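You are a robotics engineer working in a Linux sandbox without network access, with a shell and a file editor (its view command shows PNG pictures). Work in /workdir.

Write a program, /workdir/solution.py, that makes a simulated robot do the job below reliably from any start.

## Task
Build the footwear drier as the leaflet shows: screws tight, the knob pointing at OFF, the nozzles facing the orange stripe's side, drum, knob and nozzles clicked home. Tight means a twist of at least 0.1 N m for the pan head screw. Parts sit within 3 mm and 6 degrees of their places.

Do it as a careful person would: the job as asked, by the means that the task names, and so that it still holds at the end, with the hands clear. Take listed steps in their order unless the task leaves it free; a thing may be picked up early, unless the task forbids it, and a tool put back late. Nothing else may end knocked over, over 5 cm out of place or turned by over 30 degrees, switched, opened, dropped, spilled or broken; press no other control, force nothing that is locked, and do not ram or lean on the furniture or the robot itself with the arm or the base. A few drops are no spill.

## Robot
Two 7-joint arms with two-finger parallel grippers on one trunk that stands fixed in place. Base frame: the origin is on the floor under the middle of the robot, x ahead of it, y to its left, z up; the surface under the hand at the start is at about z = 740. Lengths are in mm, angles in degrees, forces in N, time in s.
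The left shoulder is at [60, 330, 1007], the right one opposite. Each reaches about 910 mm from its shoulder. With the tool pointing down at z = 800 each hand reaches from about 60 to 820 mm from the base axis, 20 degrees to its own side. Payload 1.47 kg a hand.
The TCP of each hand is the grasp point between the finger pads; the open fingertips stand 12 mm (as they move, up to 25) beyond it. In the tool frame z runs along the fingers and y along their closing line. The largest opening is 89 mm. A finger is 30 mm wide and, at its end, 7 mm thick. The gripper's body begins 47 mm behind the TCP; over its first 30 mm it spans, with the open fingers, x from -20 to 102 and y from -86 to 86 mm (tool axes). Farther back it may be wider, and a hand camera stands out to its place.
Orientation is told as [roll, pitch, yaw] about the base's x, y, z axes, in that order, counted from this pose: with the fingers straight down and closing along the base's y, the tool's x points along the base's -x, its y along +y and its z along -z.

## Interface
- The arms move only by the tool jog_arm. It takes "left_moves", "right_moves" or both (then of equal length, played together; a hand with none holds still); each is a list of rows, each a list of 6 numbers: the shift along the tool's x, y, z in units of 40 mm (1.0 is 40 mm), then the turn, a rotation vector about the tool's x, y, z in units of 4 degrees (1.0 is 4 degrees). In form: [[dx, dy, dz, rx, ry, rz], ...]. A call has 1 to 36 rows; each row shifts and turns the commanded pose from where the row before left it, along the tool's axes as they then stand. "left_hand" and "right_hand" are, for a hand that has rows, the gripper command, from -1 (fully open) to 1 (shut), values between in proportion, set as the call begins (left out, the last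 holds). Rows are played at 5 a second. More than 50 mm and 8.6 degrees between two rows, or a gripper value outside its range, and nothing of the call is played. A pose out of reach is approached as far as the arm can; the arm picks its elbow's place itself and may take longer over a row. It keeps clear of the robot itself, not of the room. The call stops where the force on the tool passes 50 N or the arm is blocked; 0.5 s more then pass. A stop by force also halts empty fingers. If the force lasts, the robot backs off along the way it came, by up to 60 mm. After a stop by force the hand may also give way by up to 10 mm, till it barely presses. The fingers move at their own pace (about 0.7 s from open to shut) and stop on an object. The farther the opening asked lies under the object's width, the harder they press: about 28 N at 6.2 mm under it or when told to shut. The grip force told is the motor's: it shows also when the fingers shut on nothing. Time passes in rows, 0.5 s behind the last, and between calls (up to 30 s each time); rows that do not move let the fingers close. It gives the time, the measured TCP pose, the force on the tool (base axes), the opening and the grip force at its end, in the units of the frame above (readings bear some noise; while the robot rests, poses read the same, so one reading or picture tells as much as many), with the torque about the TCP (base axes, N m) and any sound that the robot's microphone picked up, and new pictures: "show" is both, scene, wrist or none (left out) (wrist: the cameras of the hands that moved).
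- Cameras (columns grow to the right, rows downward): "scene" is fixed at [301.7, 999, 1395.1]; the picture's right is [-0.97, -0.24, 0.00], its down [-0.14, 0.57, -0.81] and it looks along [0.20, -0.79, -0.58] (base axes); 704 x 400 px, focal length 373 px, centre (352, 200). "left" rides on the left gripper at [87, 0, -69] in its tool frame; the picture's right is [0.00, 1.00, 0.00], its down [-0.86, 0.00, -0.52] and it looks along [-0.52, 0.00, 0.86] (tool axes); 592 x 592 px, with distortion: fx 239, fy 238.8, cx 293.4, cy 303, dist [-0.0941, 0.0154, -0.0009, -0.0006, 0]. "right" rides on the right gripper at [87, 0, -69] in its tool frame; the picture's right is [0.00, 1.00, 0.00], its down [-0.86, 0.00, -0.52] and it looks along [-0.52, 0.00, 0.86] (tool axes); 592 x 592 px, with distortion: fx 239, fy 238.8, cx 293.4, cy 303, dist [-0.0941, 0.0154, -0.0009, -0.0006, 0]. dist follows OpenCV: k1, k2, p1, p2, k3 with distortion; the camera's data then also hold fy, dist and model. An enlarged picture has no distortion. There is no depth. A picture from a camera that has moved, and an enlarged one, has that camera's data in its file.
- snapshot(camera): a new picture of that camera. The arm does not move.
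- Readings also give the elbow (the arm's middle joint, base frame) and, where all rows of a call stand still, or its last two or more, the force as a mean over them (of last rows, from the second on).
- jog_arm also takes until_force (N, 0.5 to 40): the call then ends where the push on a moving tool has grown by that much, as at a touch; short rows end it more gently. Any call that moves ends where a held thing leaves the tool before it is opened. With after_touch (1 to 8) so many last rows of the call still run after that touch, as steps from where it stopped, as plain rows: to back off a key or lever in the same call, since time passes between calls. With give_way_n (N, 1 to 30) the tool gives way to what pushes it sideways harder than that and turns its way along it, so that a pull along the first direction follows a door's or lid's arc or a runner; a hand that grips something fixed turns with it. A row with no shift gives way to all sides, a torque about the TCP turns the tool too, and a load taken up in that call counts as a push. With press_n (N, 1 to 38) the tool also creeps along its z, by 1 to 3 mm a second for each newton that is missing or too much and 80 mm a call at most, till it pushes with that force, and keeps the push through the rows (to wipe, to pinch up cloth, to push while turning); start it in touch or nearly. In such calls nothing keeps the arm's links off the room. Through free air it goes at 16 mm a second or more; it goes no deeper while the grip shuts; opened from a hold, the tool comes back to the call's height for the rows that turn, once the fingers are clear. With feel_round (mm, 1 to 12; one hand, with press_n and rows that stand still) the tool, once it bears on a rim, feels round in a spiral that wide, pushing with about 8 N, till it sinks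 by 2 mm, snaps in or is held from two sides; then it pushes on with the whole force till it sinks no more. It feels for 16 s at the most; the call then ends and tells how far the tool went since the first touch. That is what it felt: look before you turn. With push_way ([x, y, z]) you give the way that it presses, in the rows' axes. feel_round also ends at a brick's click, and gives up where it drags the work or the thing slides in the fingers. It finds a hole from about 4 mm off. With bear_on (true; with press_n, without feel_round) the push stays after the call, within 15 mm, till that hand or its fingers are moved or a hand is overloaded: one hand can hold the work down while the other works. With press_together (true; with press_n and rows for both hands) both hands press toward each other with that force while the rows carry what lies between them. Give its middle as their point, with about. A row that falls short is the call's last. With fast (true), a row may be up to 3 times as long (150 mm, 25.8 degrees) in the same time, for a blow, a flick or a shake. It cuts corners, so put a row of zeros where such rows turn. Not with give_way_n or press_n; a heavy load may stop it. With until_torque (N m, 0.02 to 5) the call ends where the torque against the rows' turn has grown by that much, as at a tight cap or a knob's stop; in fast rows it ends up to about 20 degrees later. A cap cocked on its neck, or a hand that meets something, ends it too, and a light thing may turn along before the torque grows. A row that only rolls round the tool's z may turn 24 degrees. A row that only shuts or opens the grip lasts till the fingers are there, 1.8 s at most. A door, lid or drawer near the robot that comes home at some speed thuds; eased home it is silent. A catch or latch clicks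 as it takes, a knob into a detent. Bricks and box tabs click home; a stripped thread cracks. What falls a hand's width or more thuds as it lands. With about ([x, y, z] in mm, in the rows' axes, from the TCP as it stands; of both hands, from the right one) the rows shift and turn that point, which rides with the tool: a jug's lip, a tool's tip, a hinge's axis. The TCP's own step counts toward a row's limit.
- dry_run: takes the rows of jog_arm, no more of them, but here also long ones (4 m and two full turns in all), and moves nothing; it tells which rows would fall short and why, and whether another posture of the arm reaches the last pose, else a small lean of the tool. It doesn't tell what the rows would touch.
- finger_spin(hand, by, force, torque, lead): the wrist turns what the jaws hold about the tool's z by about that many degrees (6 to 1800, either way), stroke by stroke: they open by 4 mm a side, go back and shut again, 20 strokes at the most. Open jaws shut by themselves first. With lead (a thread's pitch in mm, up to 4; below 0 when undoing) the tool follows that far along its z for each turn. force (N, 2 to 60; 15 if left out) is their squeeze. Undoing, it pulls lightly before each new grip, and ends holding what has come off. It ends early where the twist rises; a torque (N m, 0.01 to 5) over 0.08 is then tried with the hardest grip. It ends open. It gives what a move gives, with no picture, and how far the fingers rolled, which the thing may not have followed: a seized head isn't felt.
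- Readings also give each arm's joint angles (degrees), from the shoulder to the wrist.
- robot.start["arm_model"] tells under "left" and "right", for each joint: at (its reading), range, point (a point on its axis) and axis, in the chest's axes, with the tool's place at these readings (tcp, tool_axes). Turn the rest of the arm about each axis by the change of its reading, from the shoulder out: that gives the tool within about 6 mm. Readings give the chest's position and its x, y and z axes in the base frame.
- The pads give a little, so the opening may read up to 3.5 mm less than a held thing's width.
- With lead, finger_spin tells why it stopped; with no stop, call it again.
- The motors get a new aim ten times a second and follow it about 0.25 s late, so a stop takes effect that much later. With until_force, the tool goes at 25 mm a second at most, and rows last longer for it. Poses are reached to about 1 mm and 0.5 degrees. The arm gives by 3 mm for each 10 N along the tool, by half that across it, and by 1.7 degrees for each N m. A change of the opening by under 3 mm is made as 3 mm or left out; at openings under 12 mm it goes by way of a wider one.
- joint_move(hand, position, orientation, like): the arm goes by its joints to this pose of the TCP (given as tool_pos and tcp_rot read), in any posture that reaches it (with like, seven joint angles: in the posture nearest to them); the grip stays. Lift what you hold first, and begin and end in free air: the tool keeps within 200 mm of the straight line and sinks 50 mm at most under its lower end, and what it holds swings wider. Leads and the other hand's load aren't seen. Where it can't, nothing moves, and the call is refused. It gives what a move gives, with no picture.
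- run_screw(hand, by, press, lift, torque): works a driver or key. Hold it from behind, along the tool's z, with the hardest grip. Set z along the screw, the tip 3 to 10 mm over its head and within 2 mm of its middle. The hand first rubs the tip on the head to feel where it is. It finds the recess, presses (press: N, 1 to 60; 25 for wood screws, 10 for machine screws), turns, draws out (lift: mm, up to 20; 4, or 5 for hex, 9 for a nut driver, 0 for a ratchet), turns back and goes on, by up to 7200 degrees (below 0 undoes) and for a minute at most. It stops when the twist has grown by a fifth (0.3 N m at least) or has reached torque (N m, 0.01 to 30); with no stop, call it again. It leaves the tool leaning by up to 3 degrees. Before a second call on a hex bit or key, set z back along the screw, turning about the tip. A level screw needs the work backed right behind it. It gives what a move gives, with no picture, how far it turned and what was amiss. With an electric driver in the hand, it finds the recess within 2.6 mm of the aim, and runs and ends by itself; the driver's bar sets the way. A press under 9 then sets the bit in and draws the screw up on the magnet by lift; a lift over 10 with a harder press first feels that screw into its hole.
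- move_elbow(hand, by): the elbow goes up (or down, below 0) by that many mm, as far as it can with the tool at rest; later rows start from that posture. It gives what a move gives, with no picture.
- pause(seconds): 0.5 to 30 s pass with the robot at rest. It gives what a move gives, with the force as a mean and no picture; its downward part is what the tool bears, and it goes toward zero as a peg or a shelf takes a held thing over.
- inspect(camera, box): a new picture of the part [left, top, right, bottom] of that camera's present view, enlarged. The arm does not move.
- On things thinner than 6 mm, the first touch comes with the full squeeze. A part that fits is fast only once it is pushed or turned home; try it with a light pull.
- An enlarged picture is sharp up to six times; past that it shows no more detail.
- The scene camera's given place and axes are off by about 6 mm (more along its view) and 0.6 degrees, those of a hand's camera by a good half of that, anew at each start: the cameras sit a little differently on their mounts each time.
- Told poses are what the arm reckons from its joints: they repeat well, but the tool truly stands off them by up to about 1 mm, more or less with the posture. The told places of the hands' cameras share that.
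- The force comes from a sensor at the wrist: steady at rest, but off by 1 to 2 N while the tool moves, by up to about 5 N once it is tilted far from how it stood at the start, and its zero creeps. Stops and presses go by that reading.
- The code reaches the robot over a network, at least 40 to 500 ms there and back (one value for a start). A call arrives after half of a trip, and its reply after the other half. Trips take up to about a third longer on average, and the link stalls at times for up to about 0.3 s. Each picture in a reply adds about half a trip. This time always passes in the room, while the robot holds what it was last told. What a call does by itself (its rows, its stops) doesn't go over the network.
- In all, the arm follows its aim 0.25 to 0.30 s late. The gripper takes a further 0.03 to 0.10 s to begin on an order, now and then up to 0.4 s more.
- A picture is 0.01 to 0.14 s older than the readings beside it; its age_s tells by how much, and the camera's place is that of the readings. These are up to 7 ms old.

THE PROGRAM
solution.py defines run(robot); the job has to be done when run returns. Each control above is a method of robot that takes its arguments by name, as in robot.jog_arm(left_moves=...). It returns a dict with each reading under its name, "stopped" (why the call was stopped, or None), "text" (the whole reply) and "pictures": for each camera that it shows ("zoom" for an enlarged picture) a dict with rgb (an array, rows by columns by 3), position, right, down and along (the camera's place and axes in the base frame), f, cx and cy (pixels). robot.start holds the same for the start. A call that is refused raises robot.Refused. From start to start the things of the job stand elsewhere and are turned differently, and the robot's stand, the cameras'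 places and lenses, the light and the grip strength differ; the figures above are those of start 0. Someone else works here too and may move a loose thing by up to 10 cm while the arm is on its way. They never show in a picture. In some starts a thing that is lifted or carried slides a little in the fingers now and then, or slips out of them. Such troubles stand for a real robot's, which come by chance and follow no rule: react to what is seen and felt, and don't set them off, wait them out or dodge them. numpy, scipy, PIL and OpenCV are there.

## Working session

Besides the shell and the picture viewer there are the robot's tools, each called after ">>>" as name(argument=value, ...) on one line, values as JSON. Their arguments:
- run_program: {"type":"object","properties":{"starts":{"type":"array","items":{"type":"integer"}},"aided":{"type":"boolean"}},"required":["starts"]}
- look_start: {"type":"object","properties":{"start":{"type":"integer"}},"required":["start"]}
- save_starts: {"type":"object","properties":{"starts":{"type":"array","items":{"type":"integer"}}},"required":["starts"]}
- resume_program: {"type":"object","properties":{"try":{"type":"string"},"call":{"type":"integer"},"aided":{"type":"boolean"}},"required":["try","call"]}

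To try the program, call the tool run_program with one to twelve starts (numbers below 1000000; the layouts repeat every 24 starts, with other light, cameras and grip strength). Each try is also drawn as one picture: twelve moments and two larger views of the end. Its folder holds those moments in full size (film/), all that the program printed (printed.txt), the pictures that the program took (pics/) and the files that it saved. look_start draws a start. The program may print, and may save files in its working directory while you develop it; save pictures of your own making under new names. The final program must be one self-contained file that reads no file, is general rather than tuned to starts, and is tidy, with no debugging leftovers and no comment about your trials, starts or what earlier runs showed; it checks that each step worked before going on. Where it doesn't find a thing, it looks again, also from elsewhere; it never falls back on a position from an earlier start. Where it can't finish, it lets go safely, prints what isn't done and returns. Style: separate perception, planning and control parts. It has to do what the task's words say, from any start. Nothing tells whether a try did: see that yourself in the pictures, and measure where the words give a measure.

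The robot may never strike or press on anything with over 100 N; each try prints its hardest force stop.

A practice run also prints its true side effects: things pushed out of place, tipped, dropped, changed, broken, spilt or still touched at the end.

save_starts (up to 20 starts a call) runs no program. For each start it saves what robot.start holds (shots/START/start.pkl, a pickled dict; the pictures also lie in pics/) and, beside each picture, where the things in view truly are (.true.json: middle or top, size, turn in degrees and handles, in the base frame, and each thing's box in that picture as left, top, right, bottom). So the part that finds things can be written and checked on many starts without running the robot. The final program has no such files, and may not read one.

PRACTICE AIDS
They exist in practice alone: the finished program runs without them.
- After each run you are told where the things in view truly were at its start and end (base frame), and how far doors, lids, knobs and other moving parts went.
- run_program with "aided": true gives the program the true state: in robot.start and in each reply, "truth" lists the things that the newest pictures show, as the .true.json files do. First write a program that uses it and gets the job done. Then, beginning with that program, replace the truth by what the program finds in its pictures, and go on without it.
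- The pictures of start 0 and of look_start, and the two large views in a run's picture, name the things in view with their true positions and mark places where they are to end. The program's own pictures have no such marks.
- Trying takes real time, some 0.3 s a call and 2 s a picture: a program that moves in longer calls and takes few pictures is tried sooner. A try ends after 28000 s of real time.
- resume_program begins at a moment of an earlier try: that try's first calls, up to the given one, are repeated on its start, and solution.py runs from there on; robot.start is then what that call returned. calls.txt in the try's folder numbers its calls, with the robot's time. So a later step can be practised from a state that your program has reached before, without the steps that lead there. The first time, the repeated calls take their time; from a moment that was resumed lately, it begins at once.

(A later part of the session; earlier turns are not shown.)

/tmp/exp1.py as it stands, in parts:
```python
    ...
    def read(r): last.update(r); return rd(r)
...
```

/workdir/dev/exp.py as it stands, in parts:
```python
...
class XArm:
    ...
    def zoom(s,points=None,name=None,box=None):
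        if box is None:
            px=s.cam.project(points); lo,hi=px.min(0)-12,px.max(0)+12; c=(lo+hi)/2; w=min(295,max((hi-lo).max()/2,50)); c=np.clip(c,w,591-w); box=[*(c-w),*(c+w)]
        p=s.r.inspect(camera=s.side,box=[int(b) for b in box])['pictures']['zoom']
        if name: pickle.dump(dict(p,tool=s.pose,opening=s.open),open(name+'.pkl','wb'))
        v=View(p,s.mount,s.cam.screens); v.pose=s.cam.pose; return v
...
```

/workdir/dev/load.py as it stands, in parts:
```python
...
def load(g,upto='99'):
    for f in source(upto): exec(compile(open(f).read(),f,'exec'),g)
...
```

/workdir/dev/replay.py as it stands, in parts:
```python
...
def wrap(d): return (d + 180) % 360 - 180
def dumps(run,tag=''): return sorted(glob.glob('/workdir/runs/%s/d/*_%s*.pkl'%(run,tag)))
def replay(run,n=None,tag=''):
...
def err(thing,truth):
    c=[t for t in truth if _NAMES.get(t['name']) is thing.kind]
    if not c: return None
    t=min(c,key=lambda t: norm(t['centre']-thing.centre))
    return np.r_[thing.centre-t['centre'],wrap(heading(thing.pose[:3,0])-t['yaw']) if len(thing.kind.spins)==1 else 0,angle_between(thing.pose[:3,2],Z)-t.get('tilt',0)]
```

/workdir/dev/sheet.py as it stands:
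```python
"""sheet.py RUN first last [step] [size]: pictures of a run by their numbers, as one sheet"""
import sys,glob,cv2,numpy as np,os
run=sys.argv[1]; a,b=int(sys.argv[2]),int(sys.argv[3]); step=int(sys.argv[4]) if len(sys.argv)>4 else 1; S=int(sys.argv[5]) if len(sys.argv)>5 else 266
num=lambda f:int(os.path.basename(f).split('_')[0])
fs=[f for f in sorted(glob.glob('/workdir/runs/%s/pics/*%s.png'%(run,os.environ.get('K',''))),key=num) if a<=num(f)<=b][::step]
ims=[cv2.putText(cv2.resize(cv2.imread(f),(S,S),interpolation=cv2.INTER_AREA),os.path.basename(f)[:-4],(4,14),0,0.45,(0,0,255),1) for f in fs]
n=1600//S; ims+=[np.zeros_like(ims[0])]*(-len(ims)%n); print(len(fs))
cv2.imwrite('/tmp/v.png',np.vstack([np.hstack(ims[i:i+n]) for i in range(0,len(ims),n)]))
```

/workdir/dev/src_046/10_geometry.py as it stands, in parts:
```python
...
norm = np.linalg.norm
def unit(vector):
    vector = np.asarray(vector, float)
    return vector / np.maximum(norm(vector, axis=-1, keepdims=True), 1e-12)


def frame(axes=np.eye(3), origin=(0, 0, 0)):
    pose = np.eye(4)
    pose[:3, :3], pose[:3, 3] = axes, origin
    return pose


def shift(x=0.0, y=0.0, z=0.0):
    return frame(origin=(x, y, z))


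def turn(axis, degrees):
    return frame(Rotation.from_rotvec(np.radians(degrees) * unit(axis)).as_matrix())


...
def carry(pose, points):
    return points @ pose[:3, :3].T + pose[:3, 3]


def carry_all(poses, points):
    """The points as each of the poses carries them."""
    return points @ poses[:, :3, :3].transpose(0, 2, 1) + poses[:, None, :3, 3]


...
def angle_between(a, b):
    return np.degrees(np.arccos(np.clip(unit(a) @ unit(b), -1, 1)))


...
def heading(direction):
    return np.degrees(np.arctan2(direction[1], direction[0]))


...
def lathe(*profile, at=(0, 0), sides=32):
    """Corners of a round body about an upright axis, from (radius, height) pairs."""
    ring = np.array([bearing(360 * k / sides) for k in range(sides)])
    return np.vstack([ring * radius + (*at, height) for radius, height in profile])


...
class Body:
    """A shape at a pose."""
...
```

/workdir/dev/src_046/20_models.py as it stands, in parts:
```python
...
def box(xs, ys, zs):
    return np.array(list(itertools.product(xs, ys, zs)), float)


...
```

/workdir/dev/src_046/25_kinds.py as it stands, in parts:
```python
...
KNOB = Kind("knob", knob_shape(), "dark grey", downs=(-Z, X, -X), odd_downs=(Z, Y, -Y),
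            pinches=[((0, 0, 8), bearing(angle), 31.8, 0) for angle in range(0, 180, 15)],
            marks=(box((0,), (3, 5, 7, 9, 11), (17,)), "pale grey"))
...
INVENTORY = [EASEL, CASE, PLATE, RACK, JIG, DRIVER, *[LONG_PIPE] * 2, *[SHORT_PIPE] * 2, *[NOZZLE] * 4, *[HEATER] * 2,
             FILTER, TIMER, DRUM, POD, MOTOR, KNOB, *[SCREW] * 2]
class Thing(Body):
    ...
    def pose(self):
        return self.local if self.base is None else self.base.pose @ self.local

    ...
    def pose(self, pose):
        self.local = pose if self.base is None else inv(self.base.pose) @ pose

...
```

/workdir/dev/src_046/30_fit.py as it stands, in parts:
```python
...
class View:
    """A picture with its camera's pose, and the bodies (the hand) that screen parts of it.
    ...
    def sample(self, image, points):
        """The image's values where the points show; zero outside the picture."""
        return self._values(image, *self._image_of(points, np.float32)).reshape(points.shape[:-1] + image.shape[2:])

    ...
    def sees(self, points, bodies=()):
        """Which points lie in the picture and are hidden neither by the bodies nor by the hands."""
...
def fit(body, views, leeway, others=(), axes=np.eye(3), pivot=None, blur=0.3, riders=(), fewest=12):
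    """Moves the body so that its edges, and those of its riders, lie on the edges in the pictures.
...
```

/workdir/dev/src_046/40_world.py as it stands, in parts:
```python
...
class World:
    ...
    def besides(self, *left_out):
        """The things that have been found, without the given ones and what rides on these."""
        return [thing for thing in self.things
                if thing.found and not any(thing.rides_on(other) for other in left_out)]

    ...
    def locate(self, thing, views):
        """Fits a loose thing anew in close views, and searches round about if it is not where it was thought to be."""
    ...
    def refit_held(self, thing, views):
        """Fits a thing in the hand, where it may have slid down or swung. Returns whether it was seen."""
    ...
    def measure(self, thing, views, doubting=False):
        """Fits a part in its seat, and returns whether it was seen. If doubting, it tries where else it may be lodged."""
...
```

View /tmp/v.png

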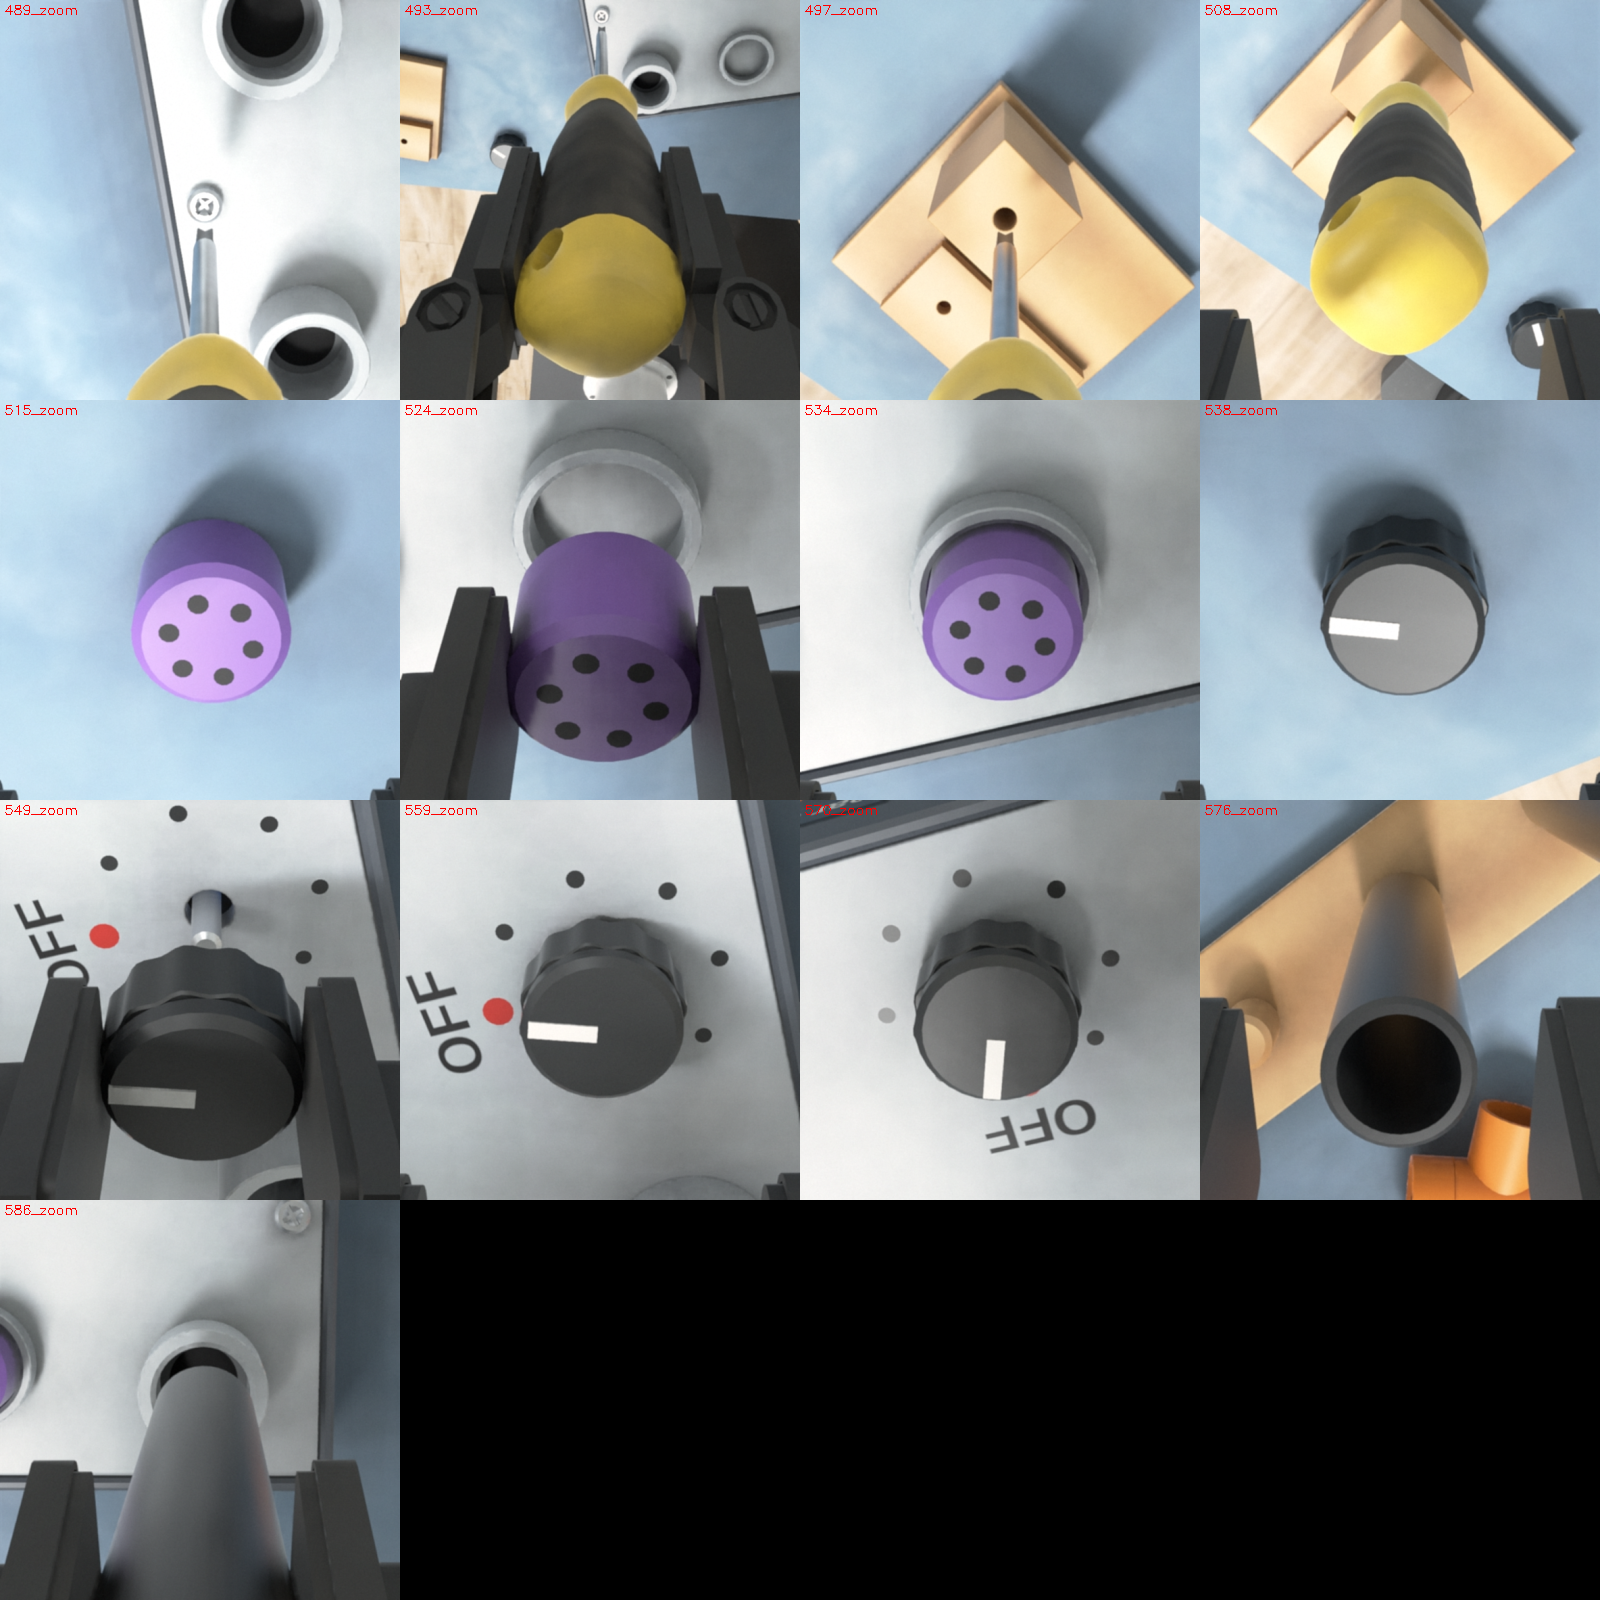

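```bash
cd /workdir; cat dev/pics.py; cat > /tmp/t60.py <<'E'
exec(open('/workdir/dev/replay.py').read())
import json
def vw(run,n):
    f=glob.glob('/workdir/runs/%s/pics/%03d_*.png'%(run,n))[0]; j=json.load(open(f[:-3]+'json')); j['rgb']=cv2.imread(f)[...,::-1]
    l,_,r=np.linalg.svd(np.c_[j['right'],j['down'],j['along']])
    return View(j,frame(l@r,j['position']))
for n,c in ((538,(417,501,740)),(559,(642,351,799.7)),(570,(642,351,799.7))):
    vs=[vw('046_start218',n-1),vw('046_start218',n)]
    for yaw0 in ((-33,) if n==538 else (86,)):
        b=Body(KNOB.shape,shift(*c)@turn(Z,yaw0)); p,s=fit(b,vs,(4,4,2,0.1,0.1,3))
        out=[]
        for d in range(-40,41,10):
            q,s=fit(Body(KNOB.shape,p@turn(Z,d)),vs,(0.5,0.5,2.5,1.5,1.5,3)); out.append('%+d:%+.0f/%.2f'%(d,wrap(heading(q[:3,0])-yaw0),s))
        print(n,np.round(p[:3,3],1),*out)
E
python3 /tmp/t60.py
```

```text
"""exec(open('/workdir/dev/pics.py').read()); H,views,mounts0=survey_of('039_start200'): the first survey, redone from a run's saved pictures"""
exec(open('/workdir/dev/replay.py').read())
import json
num=lambda f:int(os.path.basename(f).split('_')[0])
def picture(f):
    d=json.load(open(f[:-4]+'.json')); d['rgb']=cv2.imread(f)[...,::-1]
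    l,_,r=np.linalg.svd(np.c_[d['right'],d['down'],d['along']]); return d,frame(l@r,d['position'])
def survey_of(run,opening=88.4):
    start=pickle.load(open('/workdir/shots/%d/start.pkl'%(int(run.split('start')[1])),'rb'))
    class R: pass
    R.start=start; J=Job(R); H=J.hands; m0={a.side:a.mount.copy() for a in H.arms}
    fs=[f for f in sorted(glob.glob('/workdir/runs/%s/pics/*.png'%run),key=num) if num(f)>0]
    by={a:[] for a in H.arms}; last=None
    for f in fs:
        side=f.split('_')[-1][:-4]
        if side=='zoom' or (last=='right' and side=='left'): break
        d,cam=picture(f); a=H.arms[side=='right']; a.opening=opening; tool=cam@inv(a.mount); last=side
        if abs(tool[2,3]-TABLE-320)>4: break
        by[a].append(View(d,cam,[Body(hand_shape(88),tool)]))
    H.survey=lambda *a: by; H.by=by
    return J,m0
def view_of(J,m0,f,side=None,opening=88,subject=None):
    H=J.hands; d,cam=picture(f); a=H.arms[(side or f.split('_')[-1][:-4])=='right']; tool=cam@inv(m0[a.side])
    v=View(d,tool@a.mount,[Body(hand_shape(opening),tool)],subject)
    if subject is None: label_colours(v,a.table_hue); H.world.blank_room(v)
    return v
538 [419.6 502.3 742.5] -40:-40/0.66 -30:-29/0.66 -20:-20/0.67 -10:-8/0.68 +0:-0/0.71 +10:+8/0.68 +20:+20/0.67 +30:+30/0.66 +40:+40/0.66
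559 [639.7 353.4 801.9] -40:-40/0.58 -30:-29/0.59 -20:-20/0.59 -10:-7/0.61 +0:+1/0.64 +10:+8/0.60 +20:+20/0.59 +30:+30/0.58 +40:+40/0.59
570 [644.  354.2 801.3] -40:-40/0.66 -30:-30/0.67 -20:-20/0.68 -10:-7/0.69 +0:-0/0.72 +10:+6/0.67 +20:+20/0.67 +30:+30/0.67 +40:+40/0.66
```

```bash
cd /workdir; cat > /tmp/t61.py <<'E'
exec(open('/workdir/dev/replay.py').read())
import time
def sharp(view,pose,point):
    return view.focal[0] / norm(view.eye - point) * unit(view.eye - point) @ pose[:3, 2]
strips = box(np.arange(-3.25, 3.3, 0.5), np.arange(1.5, 12.6, 1), (17,))
inside = np.abs(strips[:, 0]) < 1.75
trials = np.array([turn(Z, yaw) @ shift(x) for yaw in range(-180, 180) for x in np.arange(-1.5, 1.6, 0.25)])
def pointer(knob,views,others):
    top=carry(knob.pose,lathe((13,17),sides=24))
    ok=[v for v in views if v.sees(top,others).mean()>0.7]
    if not ok: return None
    view=max(ok,key=lambda v: sharp(v,knob.pose,top.mean(0)))
    light=np.log(view.sample(view.rgb,carry_all(knob.pose@trials,strips)).mean(-1)+8)
    c=light[:,inside].mean(1)-light[:,~inside].mean(1)
    T=trials[c.argmax()]; yaws=np.repeat(np.arange(-180,180),13)
    far=c[np.abs(wrap(yaws-yaws[c.argmax()]))>40].max()
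    return heading(T[:3,0]),c.max(),far,sharp(view,knob.pose,top.mean(0)),view.sees(top,others).mean()
for run in sorted(os.listdir('/workdir/runs')):
    if not ('028'<=run<'038'): continue
    for f in dumps(run):
        tag=f.split('_')[-1][:-4]
        if tag not in ('locate','held','measure'): continue
        try: d=pickle.load(open(f,'rb'))
        except Exception: continue
        if d['index'] is None or INVENTORY[d['index']] is not KNOB: continue
        W,t,views,truth,arms=replay(f)
        try: ok={'locate':lambda: W.locate(t,views)>0.48,'held':lambda: W.refit_held(t,views),'measure':lambda: W.measure(t,views)}[tag]()
        except Exception as e: print(run,f[-18:],'EXC',e); continue
        e=err(t,truth); t0=time.time(); r=pointer(t,views,W.besides(t))
        print(run,f.split('/')[-1][:-4],ok,'tilt %d'%angle_between(t.pose[:3,2],Z),'edge err %s'%(None if e is None else '%+.1f'%e[3]), r and 'turn %+d -> err %s contrast %.2f other %.2f sharp %.1f seen %.2f'%(r[0],None if e is None else '%+.1f'%wrap(e[3]+r[0]),*r[1:]),'%.2fs'%(time.time()-t0),flush=True)
E
timeout 570 python3 /tmp/t61.py > /tmp/t61.out 2>&1; cat /tmp/t61.out | cut -c1-170
```

```text
028_start0 0127_locate True tilt 0 edge err +0.2 turn +2 -> err +2.2 contrast 0.83 other 0.07 sharp 7.3 seen 1.00 0.05s
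028_start0 0135_held True tilt 0 edge err -0.3 turn +1 -> err +0.7 contrast 0.87 other 0.11 sharp 9.1 seen 1.00 0.04s
028_start0 0618_locate True tilt 0 edge err +0.3 turn +1 -> err +1.3 contrast 1.13 other 0.09 sharp 6.9 seen 1.00 0.04s
028_start0 0626_held True tilt 0 edge err +0.5 turn +0 -> err +0.5 contrast 0.76 other 0.05 sharp 6.6 seen 1.00 0.05s
028_start0 0637_measure True tilt 0 edge err +0.4 turn -1 -> err -0.6 contrast 1.05 other 0.08 sharp 7.0 seen 1.00 0.04s
028_start0 0651_measure True tilt 0 edge err -0.2 turn +0 -> err -0.2 contrast 1.03 other 0.09 sharp 6.8 seen 1.00 0.04s
031_start1 0609_locate True tilt 0 edge err +0.4 turn -1 -> err -0.6 contrast 1.10 other 0.07 sharp 6.9 seen 1.00 0.04s
031_start1 0617_held True tilt 0 edge err -0.1 turn +0 -> err -0.1 contrast 0.88 other 0.07 sharp 6.6 seen 1.00 0.04s
031_start1 0627_measure True tilt 0 edge err -0.0 turn +1 -> err +1.0 contrast 1.13 other 0.06 sharp 7.0 seen 1.00 0.04s
031_start1 0641_measure True tilt 0 edge err -0.0 turn -1 -> err -1.0 contrast 1.15 other 0.08 sharp 7.1 seen 1.00 0.04s
031_start11 1979_locate True tilt 0 edge err -0.9 turn +1 -> err +0.1 contrast 0.93 other 0.08 sharp 6.7 seen 1.00 0.05s
031_start11 1984_locate True tilt 0 edge err +0.1 turn +0 -> err +0.1 contrast 0.96 other 0.08 sharp 6.7 seen 1.00 0.04s
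031_start11 1992_held True tilt 0 edge err -0.6 turn +1 -> err +0.4 contrast 1.11 other 0.07 sharp 6.4 seen 1.00 0.04s
031_start11 2002_measure True tilt 0 edge err -0.4 turn -1 -> err -1.4 contrast 1.08 other 0.09 sharp 6.8 seen 1.00 0.05s
031_start11 2015_measure True tilt 0 edge err +0.3 turn +0 -> err +0.3 contrast 1.02 other 0.07 sharp 6.7 seen 1.00 0.04s
031_start2 0774_locate True tilt 0 edge err -0.5 turn +0 -> err -0.5 contrast 0.85 other 0.07 sharp 6.7 seen 1.00 0.04s
031_start2 0782_held True tilt 0 edge err -0.5 turn +1 -> err +0.5 contrast 0.76 other 0.06 sharp 6.7 seen 1.00 0.04s
031_start2 0792_measure True tilt 0 edge err +0.0 turn +0 -> err +0.0 contrast 1.00 other 0.08 sharp 6.7 seen 1.00 0.04s
031_start2 0806_measure True tilt 0 edge err +0.1 turn +0 -> err +0.1 contrast 0.57 other 0.04 sharp 6.8 seen 1.00 0.04s
031_start3 0735_locate True tilt 0 edge err -0.4 turn +1 -> err +0.6 contrast 0.95 other 0.06 sharp 6.9 seen 1.00 0.04s
031_start3 0743_held True tilt 0 edge err -0.6 turn +1 -> err +0.4 contrast 0.72 other 0.06 sharp 6.3 seen 1.00 0.04s
031_start3 0753_measure True tilt 0 edge err -0.1 turn -1 -> err -1.1 contrast 0.98 other 0.07 sharp 7.0 seen 1.00 0.04s
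031_start3 0767_measure True tilt 0 edge err -0.1 turn -1 -> err -1.1 contrast 0.96 other 0.06 sharp 7.1 seen 1.00 0.04s
031_start4 0639_locate True tilt 0 edge err +0.8 turn -1 -> err -0.2 contrast 0.81 other 0.06 sharp 7.3 seen 1.00 0.04s
031_start4 0647_held True tilt 0 edge err +0.5 turn -1 -> err -0.5 contrast 0.79 other 0.06 sharp 6.6 seen 1.00 0.04s
031_start4 0658_measure True tilt 0 edge err +0.2 turn -1 -> err -0.8 contrast 1.10 other 0.08 sharp 7.1 seen 1.00 0.04s
031_start4 0673_measure True tilt 0 edge err +0.1 turn -1 -> err -0.9 contrast 1.06 other 0.08 sharp 7.2 seen 1.00 0.04s
031_start4 0689_measure True tilt 0 edge err -0.1 turn +1 -> err +0.9 contrast 0.88 other 0.08 sharp 3.9 seen 1.00 0.04s
031_start5 0581_locate True tilt 0 edge err +0.2 turn +0 -> err +0.2 contrast 0.94 other 0.07 sharp 6.7 seen 1.00 0.04s
031_start5 0589_held True tilt 0 edge err -0.7 turn -1 -> err -1.7 contrast 0.47 other 0.03 sharp 6.1 seen 1.00 0.04s
031_start5 0599_measure True tilt 0 edge err +0.1 turn -1 -> err -0.9 contrast 0.98 other 0.06 sharp 6.7 seen 1.00 0.04s
031_start5 0614_measure True tilt 0 edge err -0.1 turn +0 -> err -0.1 contrast 1.07 other 0.07 sharp 6.8 seen 1.00 0.04s
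031_start7 0703_locate True tilt 0 edge err +0.2 turn -1 -> err -0.8 contrast 0.94 other 0.07 sharp 6.9 seen 1.00 0.04s
031_start7 0711_held True tilt 0 edge err +0.5 turn +0 -> err +0.5 contrast 0.96 other 0.09 sharp 6.4 seen 1.00 0.04s
031_start7 0721_measure True tilt 0 edge err +0.5 turn -1 -> err -0.5 contrast 1.01 other 0.07 sharp 7.0 seen 1.00 0.04s
031_start7 0736_measure True tilt 0 edge err +1.1 turn -1 -> err +0.1 contrast 1.03 other 0.06 sharp 7.0 seen 1.00 0.04s
031_start9 0613_locate True tilt 0 edge err +0.2 turn -1 -> err -0.8 contrast 1.07 other 0.08 sharp 6.8 seen 1.00 0.04s
031_start9 0621_held True tilt 0 edge err +0.1 turn +1 -> err +1.1 contrast 0.77 other 0.07 sharp 6.5 seen 1.00 0.04s
031_start9 0631_measure True tilt 0 edge err +0.5 turn +0 -> err +0.5 contrast 1.15 other 0.09 sharp 6.8 seen 1.00 0.04s
031_start9 0646_measure True tilt 0 edge err +0.5 turn +0 -> err +0.5 contrast 0.96 other 0.07 sharp 6.9 seen 1.00 0.04s
032_start0 0104_locate True tilt 0 edge err +0.5 turn +0 -> err +0.5 contrast 0.68 other 0.05 sharp 7.2 seen 1.00 0.04s
032_start0 0112_held True tilt 0 edge err +0.7 turn +0 -> err +0.7 contrast 0.82 other 0.17 sharp 9.1 seen 1.00 0.04s
032_start10 0100_locate True tilt 0 edge err -0.1 turn -1 -> err -1.1 contrast 0.88 other 0.06 sharp 7.1 seen 1.00 0.05s
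032_start10 0110_held True tilt 0 edge err +0.0 turn +1 -> err +1.0 contrast 0.98 other 0.15 sharp 8.2 seen 1.00 0.04s
032_start10 0795_locate True tilt 0 edge err -0.1 turn +1 -> err +0.9 contrast 0.95 other 0.06 sharp 7.1 seen 1.00 0.04s
032_start10 0807_held True tilt 0 edge err +0.3 turn +0 -> err +0.3 contrast 0.96 other 0.09 sharp 6.9 seen 1.00 0.04s
032_start10 0817_measure True tilt 0 edge err +0.4 turn +1 -> err +1.4 contrast 1.09 other 0.07 sharp 7.2 seen 1.00 0.04s
032_start10 0828_measure True tilt 0 edge err +0.2 turn +1 -> err +1.2 contrast 1.11 other 0.08 sharp 7.1 seen 1.00 0.04s
032_start13 0917_locate True tilt 0 edge err +0.2 turn +0 -> err +0.2 contrast 0.89 other 0.05 sharp 6.9 seen 1.00 0.05s
032_start13 0926_held True tilt 0 edge err +0.4 turn +0 -> err +0.4 contrast 0.86 other 0.09 sharp 6.8 seen 1.00 0.04s
032_start13 0938_measure True tilt 0 edge err -0.6 turn -2 -> err -2.6 contrast 0.91 other 0.05 sharp 7.0 seen 1.00 0.04s
032_start13 0950_measure True tilt 0 edge err -0.4 turn +1 -> err +0.6 contrast 0.89 other 0.06 sharp 6.9 seen 1.00 0.04s
032_start15 0745_locate True tilt 0 edge err -0.0 turn -1 -> err -1.0 contrast 1.08 other 0.08 sharp 6.7 seen 1.00 0.04s
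032_start15 0754_held True tilt 0 edge err -0.2 turn +0 -> err -0.2 contrast 0.68 other 0.05 sharp 6.4 seen 1.00 0.04s
032_start15 0764_measure True tilt 0 edge err -0.4 turn +0 -> err -0.4 contrast 0.79 other 0.06 sharp 6.9 seen 1.00 0.04s
032_start15 0777_measure True tilt 0 edge err -0.5 turn +0 -> err -0.5 contrast 0.85 other 0.07 sharp 6.9 seen 1.00 0.04s
034_start0 0102_locate True tilt 0 edge err +0.4 turn +0 -> err +0.4 contrast 0.83 other 0.08 sharp 7.3 seen 1.00 0.04s
034_start0 0110_held True tilt 0 edge err -0.1 turn +1 -> err +0.9 contrast 0.83 other 0.13 sharp 9.1 seen 1.00 0.04s
034_start0 0522_locate True tilt 0 edge err +0.3 turn +1 -> err +1.3 contrast 0.91 other 0.07 sharp 6.9 seen 1.00 0.04s
034_start0 0531_held True tilt 0 edge err -0.1 turn +0 -> err -0.1 contrast 0.72 other 0.04 sharp 6.6 seen 1.00 0.04s
034_start0 0541_measure True tilt 0 edge err -0.4 turn +1 -> err +0.6 contrast 0.93 other 0.07 sharp 6.9 seen 1.00 0.04s
034_start0 0551_measure True tilt 0 edge err +2.3 turn -2 -> err +0.3 contrast 0.96 other 0.08 sharp 7.0 seen 1.00 0.04s
034_start0 0565_measure True tilt 0 edge err +0.6 turn -1 -> err -0.4 contrast 0.94 other 0.07 sharp 7.0 seen 1.00 0.04s
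034_start12 0609_locate True tilt 0 edge err +1.9 turn -1 -> err +0.9 contrast 0.55 other 0.03 sharp 6.7 seen 1.00 0.04s
034_start12 0618_held True tilt 0 edge err +0.7 turn -1 -> err -0.3 contrast 0.79 other 0.14 sharp 6.7 seen 1.00 0.04s
034_start12 0628_measure True tilt 0 edge err +0.5 turn -1 -> err -0.5 contrast 0.74 other 0.05 sharp 6.7 seen 1.00 0.04s
034_start12 0639_measure True tilt 0 edge err +0.5 turn +1 -> err +1.5 contrast 0.69 other 0.04 sharp 6.8 seen 1.00 0.04s
034_start14 1134_locate True tilt 0 edge err +1.3 turn -2 -> err -0.7 contrast 0.65 other 0.04 sharp 7.1 seen 1.00 0.05s
034_start14 1143_held True tilt 0 edge err +0.6 turn -1 -> err -0.4 contrast 0.92 other 0.05 sharp 7.0 seen 1.00 0.04s
034_start14 1153_measure True tilt 0 edge err +1.0 turn -2 -> err -1.0 contrast 1.10 other 0.07 sharp 7.1 seen 1.00 0.04s
034_start14 1163_measure True tilt 0 edge err +0.7 turn +0 -> err +0.7 contrast 1.00 other 0.07 sharp 7.2 seen 1.00 0.04s
034_start15 1411_locate True tilt 0 edge err -0.5 turn +0 -> err -0.5 contrast 0.91 other 0.06 sharp 6.7 seen 1.00 0.04s
034_start15 1436_locate True tilt 0 edge err -2.3 turn +3 -> err +0.7 contrast 1.03 other 0.12 sharp 7.8 seen 0.88 0.04s
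034_start15 1440_locate True tilt 0 edge err -0.4 turn +1 -> err +0.6 contrast 1.03 other 0.10 sharp 7.9 seen 0.88 0.04s
034_start15 1445_locate True tilt 0 edge err +0.1 turn +0 -> err +0.1 contrast 0.95 other 0.06 sharp 6.7 seen 1.00 0.04s
034_start15 1454_held True tilt 0 edge err +0.2 turn -1 -> err -0.8 contrast 0.47 other 0.05 sharp 6.4 seen 1.00 0.05s
034_start15 1464_measure True tilt 0 edge err -0.2 turn +0 -> err -0.2 contrast 0.88 other 0.06 sharp 6.8 seen 1.00 0.04s
034_start15 1475_measure True tilt 0 edge err -0.4 turn +1 -> err +0.6 contrast 0.96 other 0.07 sharp 6.8 seen 1.00 0.05s
034_start16 0575_locate True tilt 0 edge err +1.1 turn -1 -> err +0.1 contrast 0.70 other 0.04 sharp 6.5 seen 1.00 0.05s
034_start16 0584_held True tilt 0 edge err -0.2 turn +1 -> err +0.8 contrast 0.88 other 0.04 sharp 6.4 seen 1.00 0.05s
034_start16 0594_measure True tilt 0 edge err -0.0 turn -1 -> err -1.0 contrast 0.96 other 0.06 sharp 6.6 seen 1.00 0.04s
034_start16 0605_measure True tilt 0 edge err +1.1 turn +0 -> err +1.1 contrast 1.00 other 0.06 sharp 6.7 seen 1.00 0.04s
034_start18 0634_locate True tilt 0 edge err -0.4 turn +0 -> err -0.4 contrast 0.65 other 0.04 sharp 7.1 seen 1.00 0.04s
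034_start18 0643_held True tilt 0 edge err -0.1 turn -1 -> err -1.1 contrast 0.59 other 0.04 sharp 6.5 seen 1.00 0.04s
034_start18 0653_measure True tilt 0 edge err +0.4 turn +0 -> err +0.4 contrast 1.01 other 0.06 sharp 7.1 seen 1.00 0.04s
034_start18 0664_measure True tilt 0 edge err +0.6 turn -1 -> err -0.4 contrast 1.06 other 0.05 sharp 7.2 seen 1.00 0.04s
034_start19 0794_locate True tilt 0 edge err -0.2 turn -2 -> err -2.2 contrast 0.65 other 0.06 sharp 6.9 seen 1.00 0.05s
034_start19 0803_held True tilt 0 edge err -0.2 turn +0 -> err -0.2 contrast 0.96 other 0.08 sharp 6.6 seen 1.00 0.04s
034_start19 0813_measure True tilt 0 edge err -0.0 turn +3 -> err +3.0 contrast 0.75 other 0.07 sharp 6.9 seen 1.00 0.04s
034_start19 0825_measure True tilt 0 edge err +0.1 turn +1 -> err +1.1 contrast 0.63 other 0.06 sharp 7.0 seen 1.00 0.04s
034_start19 0864_measure True tilt 1 edge err +0.6 turn +2 -> err +2.6 contrast 0.79 other 0.07 sharp 5.4 seen 1.00 0.04s
034_start20 0600_locate True tilt 0 edge err +0.1 turn +1 -> err +1.1 contrast 1.08 other 0.08 sharp 6.7 seen 1.00 0.05s
034_start20 0609_held True tilt 0 edge err -0.4 turn +0 -> err -0.4 contrast 0.93 other 0.07 sharp 6.7 seen 1.00 0.06s
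034_start20 0619_measure True tilt 0 edge err -0.6 turn +1 -> err +0.4 contrast 1.16 other 0.09 sharp 6.8 seen 1.00 0.04s
034_start20 0629_measure True tilt 0 edge err -0.3 turn +0 -> err -0.3 contrast 0.89 other 0.07 sharp 6.8 seen 1.00 0.04s
034_start21 0574_locate True tilt 0 edge err -0.5 turn +0 -> err -0.5 contrast 1.10 other 0.08 sharp 6.9 seen 1.00 0.04s
034_start21 0583_held True tilt 0 edge err +0.1 turn +1 -> err +1.1 contrast 0.83 other 0.07 sharp 6.6 seen 1.00 0.04s
034_start21 0594_measure True tilt 0 edge err +0.4 turn +0 -> err +0.4 contrast 0.93 other 0.08 sharp 7.0 seen 1.00 0.04s
034_start21 0605_measure True tilt 0 edge err -0.2 turn -1 -> err -1.2 contrast 0.79 other 0.07 sharp 6.9 seen 1.00 0.04s
035_start0 0100_locate True tilt 0 edge err +0.6 turn +0 -> err +0.6 contrast 0.83 other 0.08 sharp 7.2 seen 1.00 0.04s
035_start0 0108_held True tilt 0 edge err -0.4 turn -1 -> err -1.4 contrast 0.83 other 0.14 sharp 9.1 seen 1.00 0.04s
035_start0 0560_locate True tilt 0 edge err +0.2 turn +2 -> err +2.2 contrast 0.87 other 0.07 sharp 6.9 seen 1.00 0.04s
035_start0 0569_held True tilt 0 edge err +0.4 turn +0 -> err +0.4 contrast 0.75 other 0.05 sharp 6.7 seen 1.00 0.04s
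035_start0 0579_measure True tilt 0 edge err +0.4 turn -1 -> err -0.6 contrast 0.96 other 0.06 sharp 6.9 seen 1.00 0.04s
035_start0 0591_measure True tilt 0 edge err +0.4 turn -1 -> err -0.6 contrast 0.97 other 0.07 sharp 7.0 seen 1.00 0.04s
035_start1 0616_locate True tilt 0 edge err +0.3 turn -1 -> err -0.7 contrast 1.07 other 0.07 sharp 7.0 seen 1.00 0.04s
035_start1 0625_held True tilt 0 edge err +0.1 turn +0 -> err +0.1 contrast 0.90 other 0.07 sharp 6.6 seen 1.00 0.04s
035_start1 0635_measure True tilt 0 edge err +0.5 turn -1 -> err -0.5 contrast 1.15 other 0.07 sharp 7.2 seen 1.00 0.04s
035_start1 0646_measure True tilt 0 edge err +0.4 turn -1 -> err -0.6 contrast 1.13 other 0.09 sharp 7.2 seen 1.00 0.04s
035_start11 0836_locate True tilt 0 edge err +0.5 turn +0 -> err +0.5 contrast 0.96 other 0.06 sharp 6.7 seen 1.00 0.04s
035_start11 0845_held True tilt 0 edge err +0.2 turn +1 -> err +1.2 contrast 1.11 other 0.08 sharp 6.4 seen 1.00 0.04s
035_start11 0857_measure True tilt 0 edge err +0.7 turn +0 -> err +0.7 contrast 1.10 other 0.07 sharp 6.8 seen 1.00 0.04s
035_start11 0867_measure True tilt 0 edge err +0.3 turn -1 -> err -0.7 contrast 1.03 other 0.06 sharp 6.8 seen 1.00 0.04s
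035_start16 0583_locate True tilt 0 edge err +0.7 turn -1 -> err -0.3 contrast 0.59 other 0.04 sharp 6.6 seen 1.00 0.04s
035_start16 0592_held True tilt 0 edge err -0.1 turn +0 -> err -0.1 contrast 0.91 other 0.05 sharp 6.5 seen 1.00 0.04s
035_start16 0602_measure True tilt 0 edge err +0.5 turn -1 -> err -0.5 contrast 0.96 other 0.05 sharp 6.6 seen 1.00 0.04s
035_start16 0614_measure True tilt 0 edge err +0.6 turn -3 -> err -2.4 contrast 1.00 other 0.06 sharp 6.7 seen 1.00 0.04s
035_start17 0689_locate True tilt 0 edge err +0.2 turn -1 -> err -0.8 contrast 0.74 other 0.05 sharp 6.7 seen 1.00 0.04s
035_start17 0698_held True tilt 0 edge err +0.1 turn +0 -> err +0.1 contrast 0.97 other 0.14 sharp 5.8 seen 1.00 0.04s
035_start17 0709_measure True tilt 0 edge err +0.2 turn -1 -> err -0.8 contrast 0.80 other 0.05 sharp 6.5 seen 1.00 0.04s
035_start17 0722_measure True tilt 0 edge err +0.3 turn +0 -> err +0.3 contrast 0.79 other 0.05 sharp 7.3 seen 1.00 0.04s
035_start2 0846_locate True tilt 0 edge err -0.1 turn +3 -> err +2.9 contrast 0.77 other 0.06 sharp 6.7 seen 1.00 0.04s
035_start2 0855_held True tilt 0 edge err +0.2 turn +1 -> err +1.2 contrast 0.74 other 0.07 sharp 6.7 seen 1.00 0.05s
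035_start2 0865_measure True tilt 0 edge err +0.7 turn -1 -> err -0.3 contrast 0.91 other 0.08 sharp 6.6 seen 1.00 0.05s
035_start2 0877_measure True tilt 0 edge err +0.3 turn +1 -> err +1.3 contrast 0.56 other 0.04 sharp 6.8 seen 1.00 0.04s
035_start22 1069_locate True tilt 0 edge err +1.1 turn -1 -> err +0.1 contrast 1.01 other 0.07 sharp 6.8 seen 1.00 0.04s
035_start22 1078_held True tilt 0 edge err +0.6 turn -1 -> err -0.4 contrast 1.10 other 0.07 sharp 6.5 seen 1.00 0.04s
035_start22 1088_measure True tilt 0 edge err +1.0 turn -1 -> err -0.0 contrast 1.12 other 0.09 sharp 6.9 seen 1.00 0.04s
035_start22 1099_measure True tilt 0 edge err -0.5 turn +1 -> err +0.5 contrast 1.08 other 0.08 sharp 7.0 seen 1.00 0.04s
035_start23 0086_locate True tilt 0 edge err +0.2 turn +1 -> err +1.2 contrast 0.83 other 0.06 sharp 7.3 seen 1.00 0.04s
035_start23 0095_held True tilt 0 edge err +0.1 turn +0 -> err +0.1 contrast 0.75 other 0.10 sharp 8.5 seen 1.00 0.04s
035_start23 0609_locate True tilt 0 edge err +0.3 turn +0 -> err +0.3 contrast 0.70 other 0.05 sharp 7.3 seen 1.00 0.04s
035_start23 0618_held True tilt 0 edge err -0.2 turn -1 -> err -1.2 contrast 1.05 other 0.08 sharp 6.9 seen 1.00 0.04s
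035_start23 0628_measure True tilt 0 edge err +0.9 turn +0 -> err +0.9 contrast 1.15 other 0.08 sharp 7.4 seen 1.00 0.04s
035_start23 0638_measure True tilt 0 edge err +0.6 turn -1 -> err -0.4 contrast 1.11 other 0.07 sharp 7.4 seen 1.00 0.04s
035_start6 0531_locate True tilt 0 edge err +0.5 turn -1 -> err -0.5 contrast 1.14 other 0.09 sharp 6.7 seen 1.00 0.04s
035_start6 0540_held True tilt 0 edge err +1.1 turn -1 -> err +0.1 contrast 0.79 other 0.07 sharp 6.6 seen 1.00 0.04s
035_start6 0550_measure True tilt 0 edge err +0.6 turn +1 -> err +1.6 contrast 0.98 other 0.09 sharp 6.8 seen 1.00 0.04s
035_start6 0561_measure True tilt 0 edge err +0.2 turn -1 -> err -0.8 contrast 0.98 other 0.07 sharp 6.9 seen 1.00 0.04s
035_start8 0489_locate True tilt 0 edge err +1.2 turn +0 -> err +1.2 contrast 0.72 other 0.06 sharp 7.0 seen 1.00 0.04s
035_start8 0498_held True tilt 0 edge err +0.4 turn +0 -> err +0.4 contrast 0.84 other 0.06 sharp 6.6 seen 1.00 0.04s
035_start8 0508_measure True tilt 0 edge err +0.5 turn -1 -> err -0.5 contrast 1.00 other 0.07 sharp 7.0 seen 1.00 0.04s
035_start8 0518_measure True tilt 0 edge err +0.2 turn +0 -> err +0.2 contrast 0.96 other 0.05 sharp 7.1 seen 1.00 0.04s
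```

```bash
cd /workdir; grep -h "knob" runs/0[23]*/log.txt | grep -v "tilt 0/0" | grep -E "locate|STRAY|held" | cut -c1-170 | head -20; python3 - <<'E'
import cv2,numpy as np,glob,os
L=sorted(glob.glob('/workdir/runs/046_start216/pics/*zoom.png'),key=lambda f:int(os.path.basename(f).split('_')[0]))
print(len(L),[os.path.basename(f).split('_')[0] for f in L])
E
```

```text
  locate knob [565.9, 259.3, 739.9, -0.0, -0.0, 121.7] 0.67
  held knob_in [-0.3, 0.5, -0.48, 0.0, -0.0, -0.0] 0.75
  locate knob_done [649.4, 128.1, 800.7, 0.3, -0.1, 90.0] 0.73
  locate knob_done [647.7, 128.9, 800.1, -0.2, 0.1, 90.2] 0.73
1423.1 #647   held knob [0.72, 0.76] d[-0.1, 0.2, -0.3, 0.2, 0.6, -0.0] ERR[-1.2, -0.8, 0.6] tilt 0/1 yaw+0 
 714.6 #427 STRAY timer knob is [382.0, 307.0, 748.0] tilt 0 yaw -146.0 believed [391.0, 344.0, 749.0] loose
 747.0 #446 STRAY timer knob is [50.0, 330.0, 8.0] tilt 0 yaw 161.0 believed [391.0, 344.0, 749.0] loose
1719.0 #748 STRAY timer knob is [661.0, 240.0, 808.0] tilt 0 yaw 92.0 believed [651.0, 231.0, 807.0] seated
2893.9 #1420 STRAY timer knob is [565.0, 390.0, 748.0] tilt 0 yaw -136.0 believed [553.0, 369.0, 749.0] loose
144 ['061', '068', '077', '089', '102', '111', '129', '139', '170', '175', '181', '192', '203', '208', '218', '229', '241', '246', '256', '267', '274', '282', '298', '309', '319', '323', '333', '345', '350', '359', '370', '374', '375', '376', '377', '378', '379', '383', '402', '407', '419', '420', '426', '431', '436', '447', '454', '467', '473', '482', '494', '506', '515', '519', '524', '528', '529', '530', '531', '535', '539', '543', '547', '552', '557', '566', '581', '585', '590', '605', '609', '618', '631', '635', '639', '726', '731', '746', '751', '752', '753', '754', '759', '760', '766', '776', '786', '793', '804', '805', '806',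 '807', '808', '812', '813', '818', '823', '832', '843', '854', '861', '870', '881', '886', '896', '906', '913', '922', '933', '939', '947', '961', '971', '981', '988', '996', '1015', '1020', '1031', '1043', '1051', '1070', '1077', '1085', '1100', '1110', '1133', '1140', '1150', '1167', '1175', '1193', '1198', '1199', '1203', '1204', '1205', '1206', '1207', '1208', '1209', '1210', '1211', '1212']
```

```bash
cd /workdir; K=zoom python3 dev/sheet.py 046_start216 850 915 1 330
```

```text
8
```

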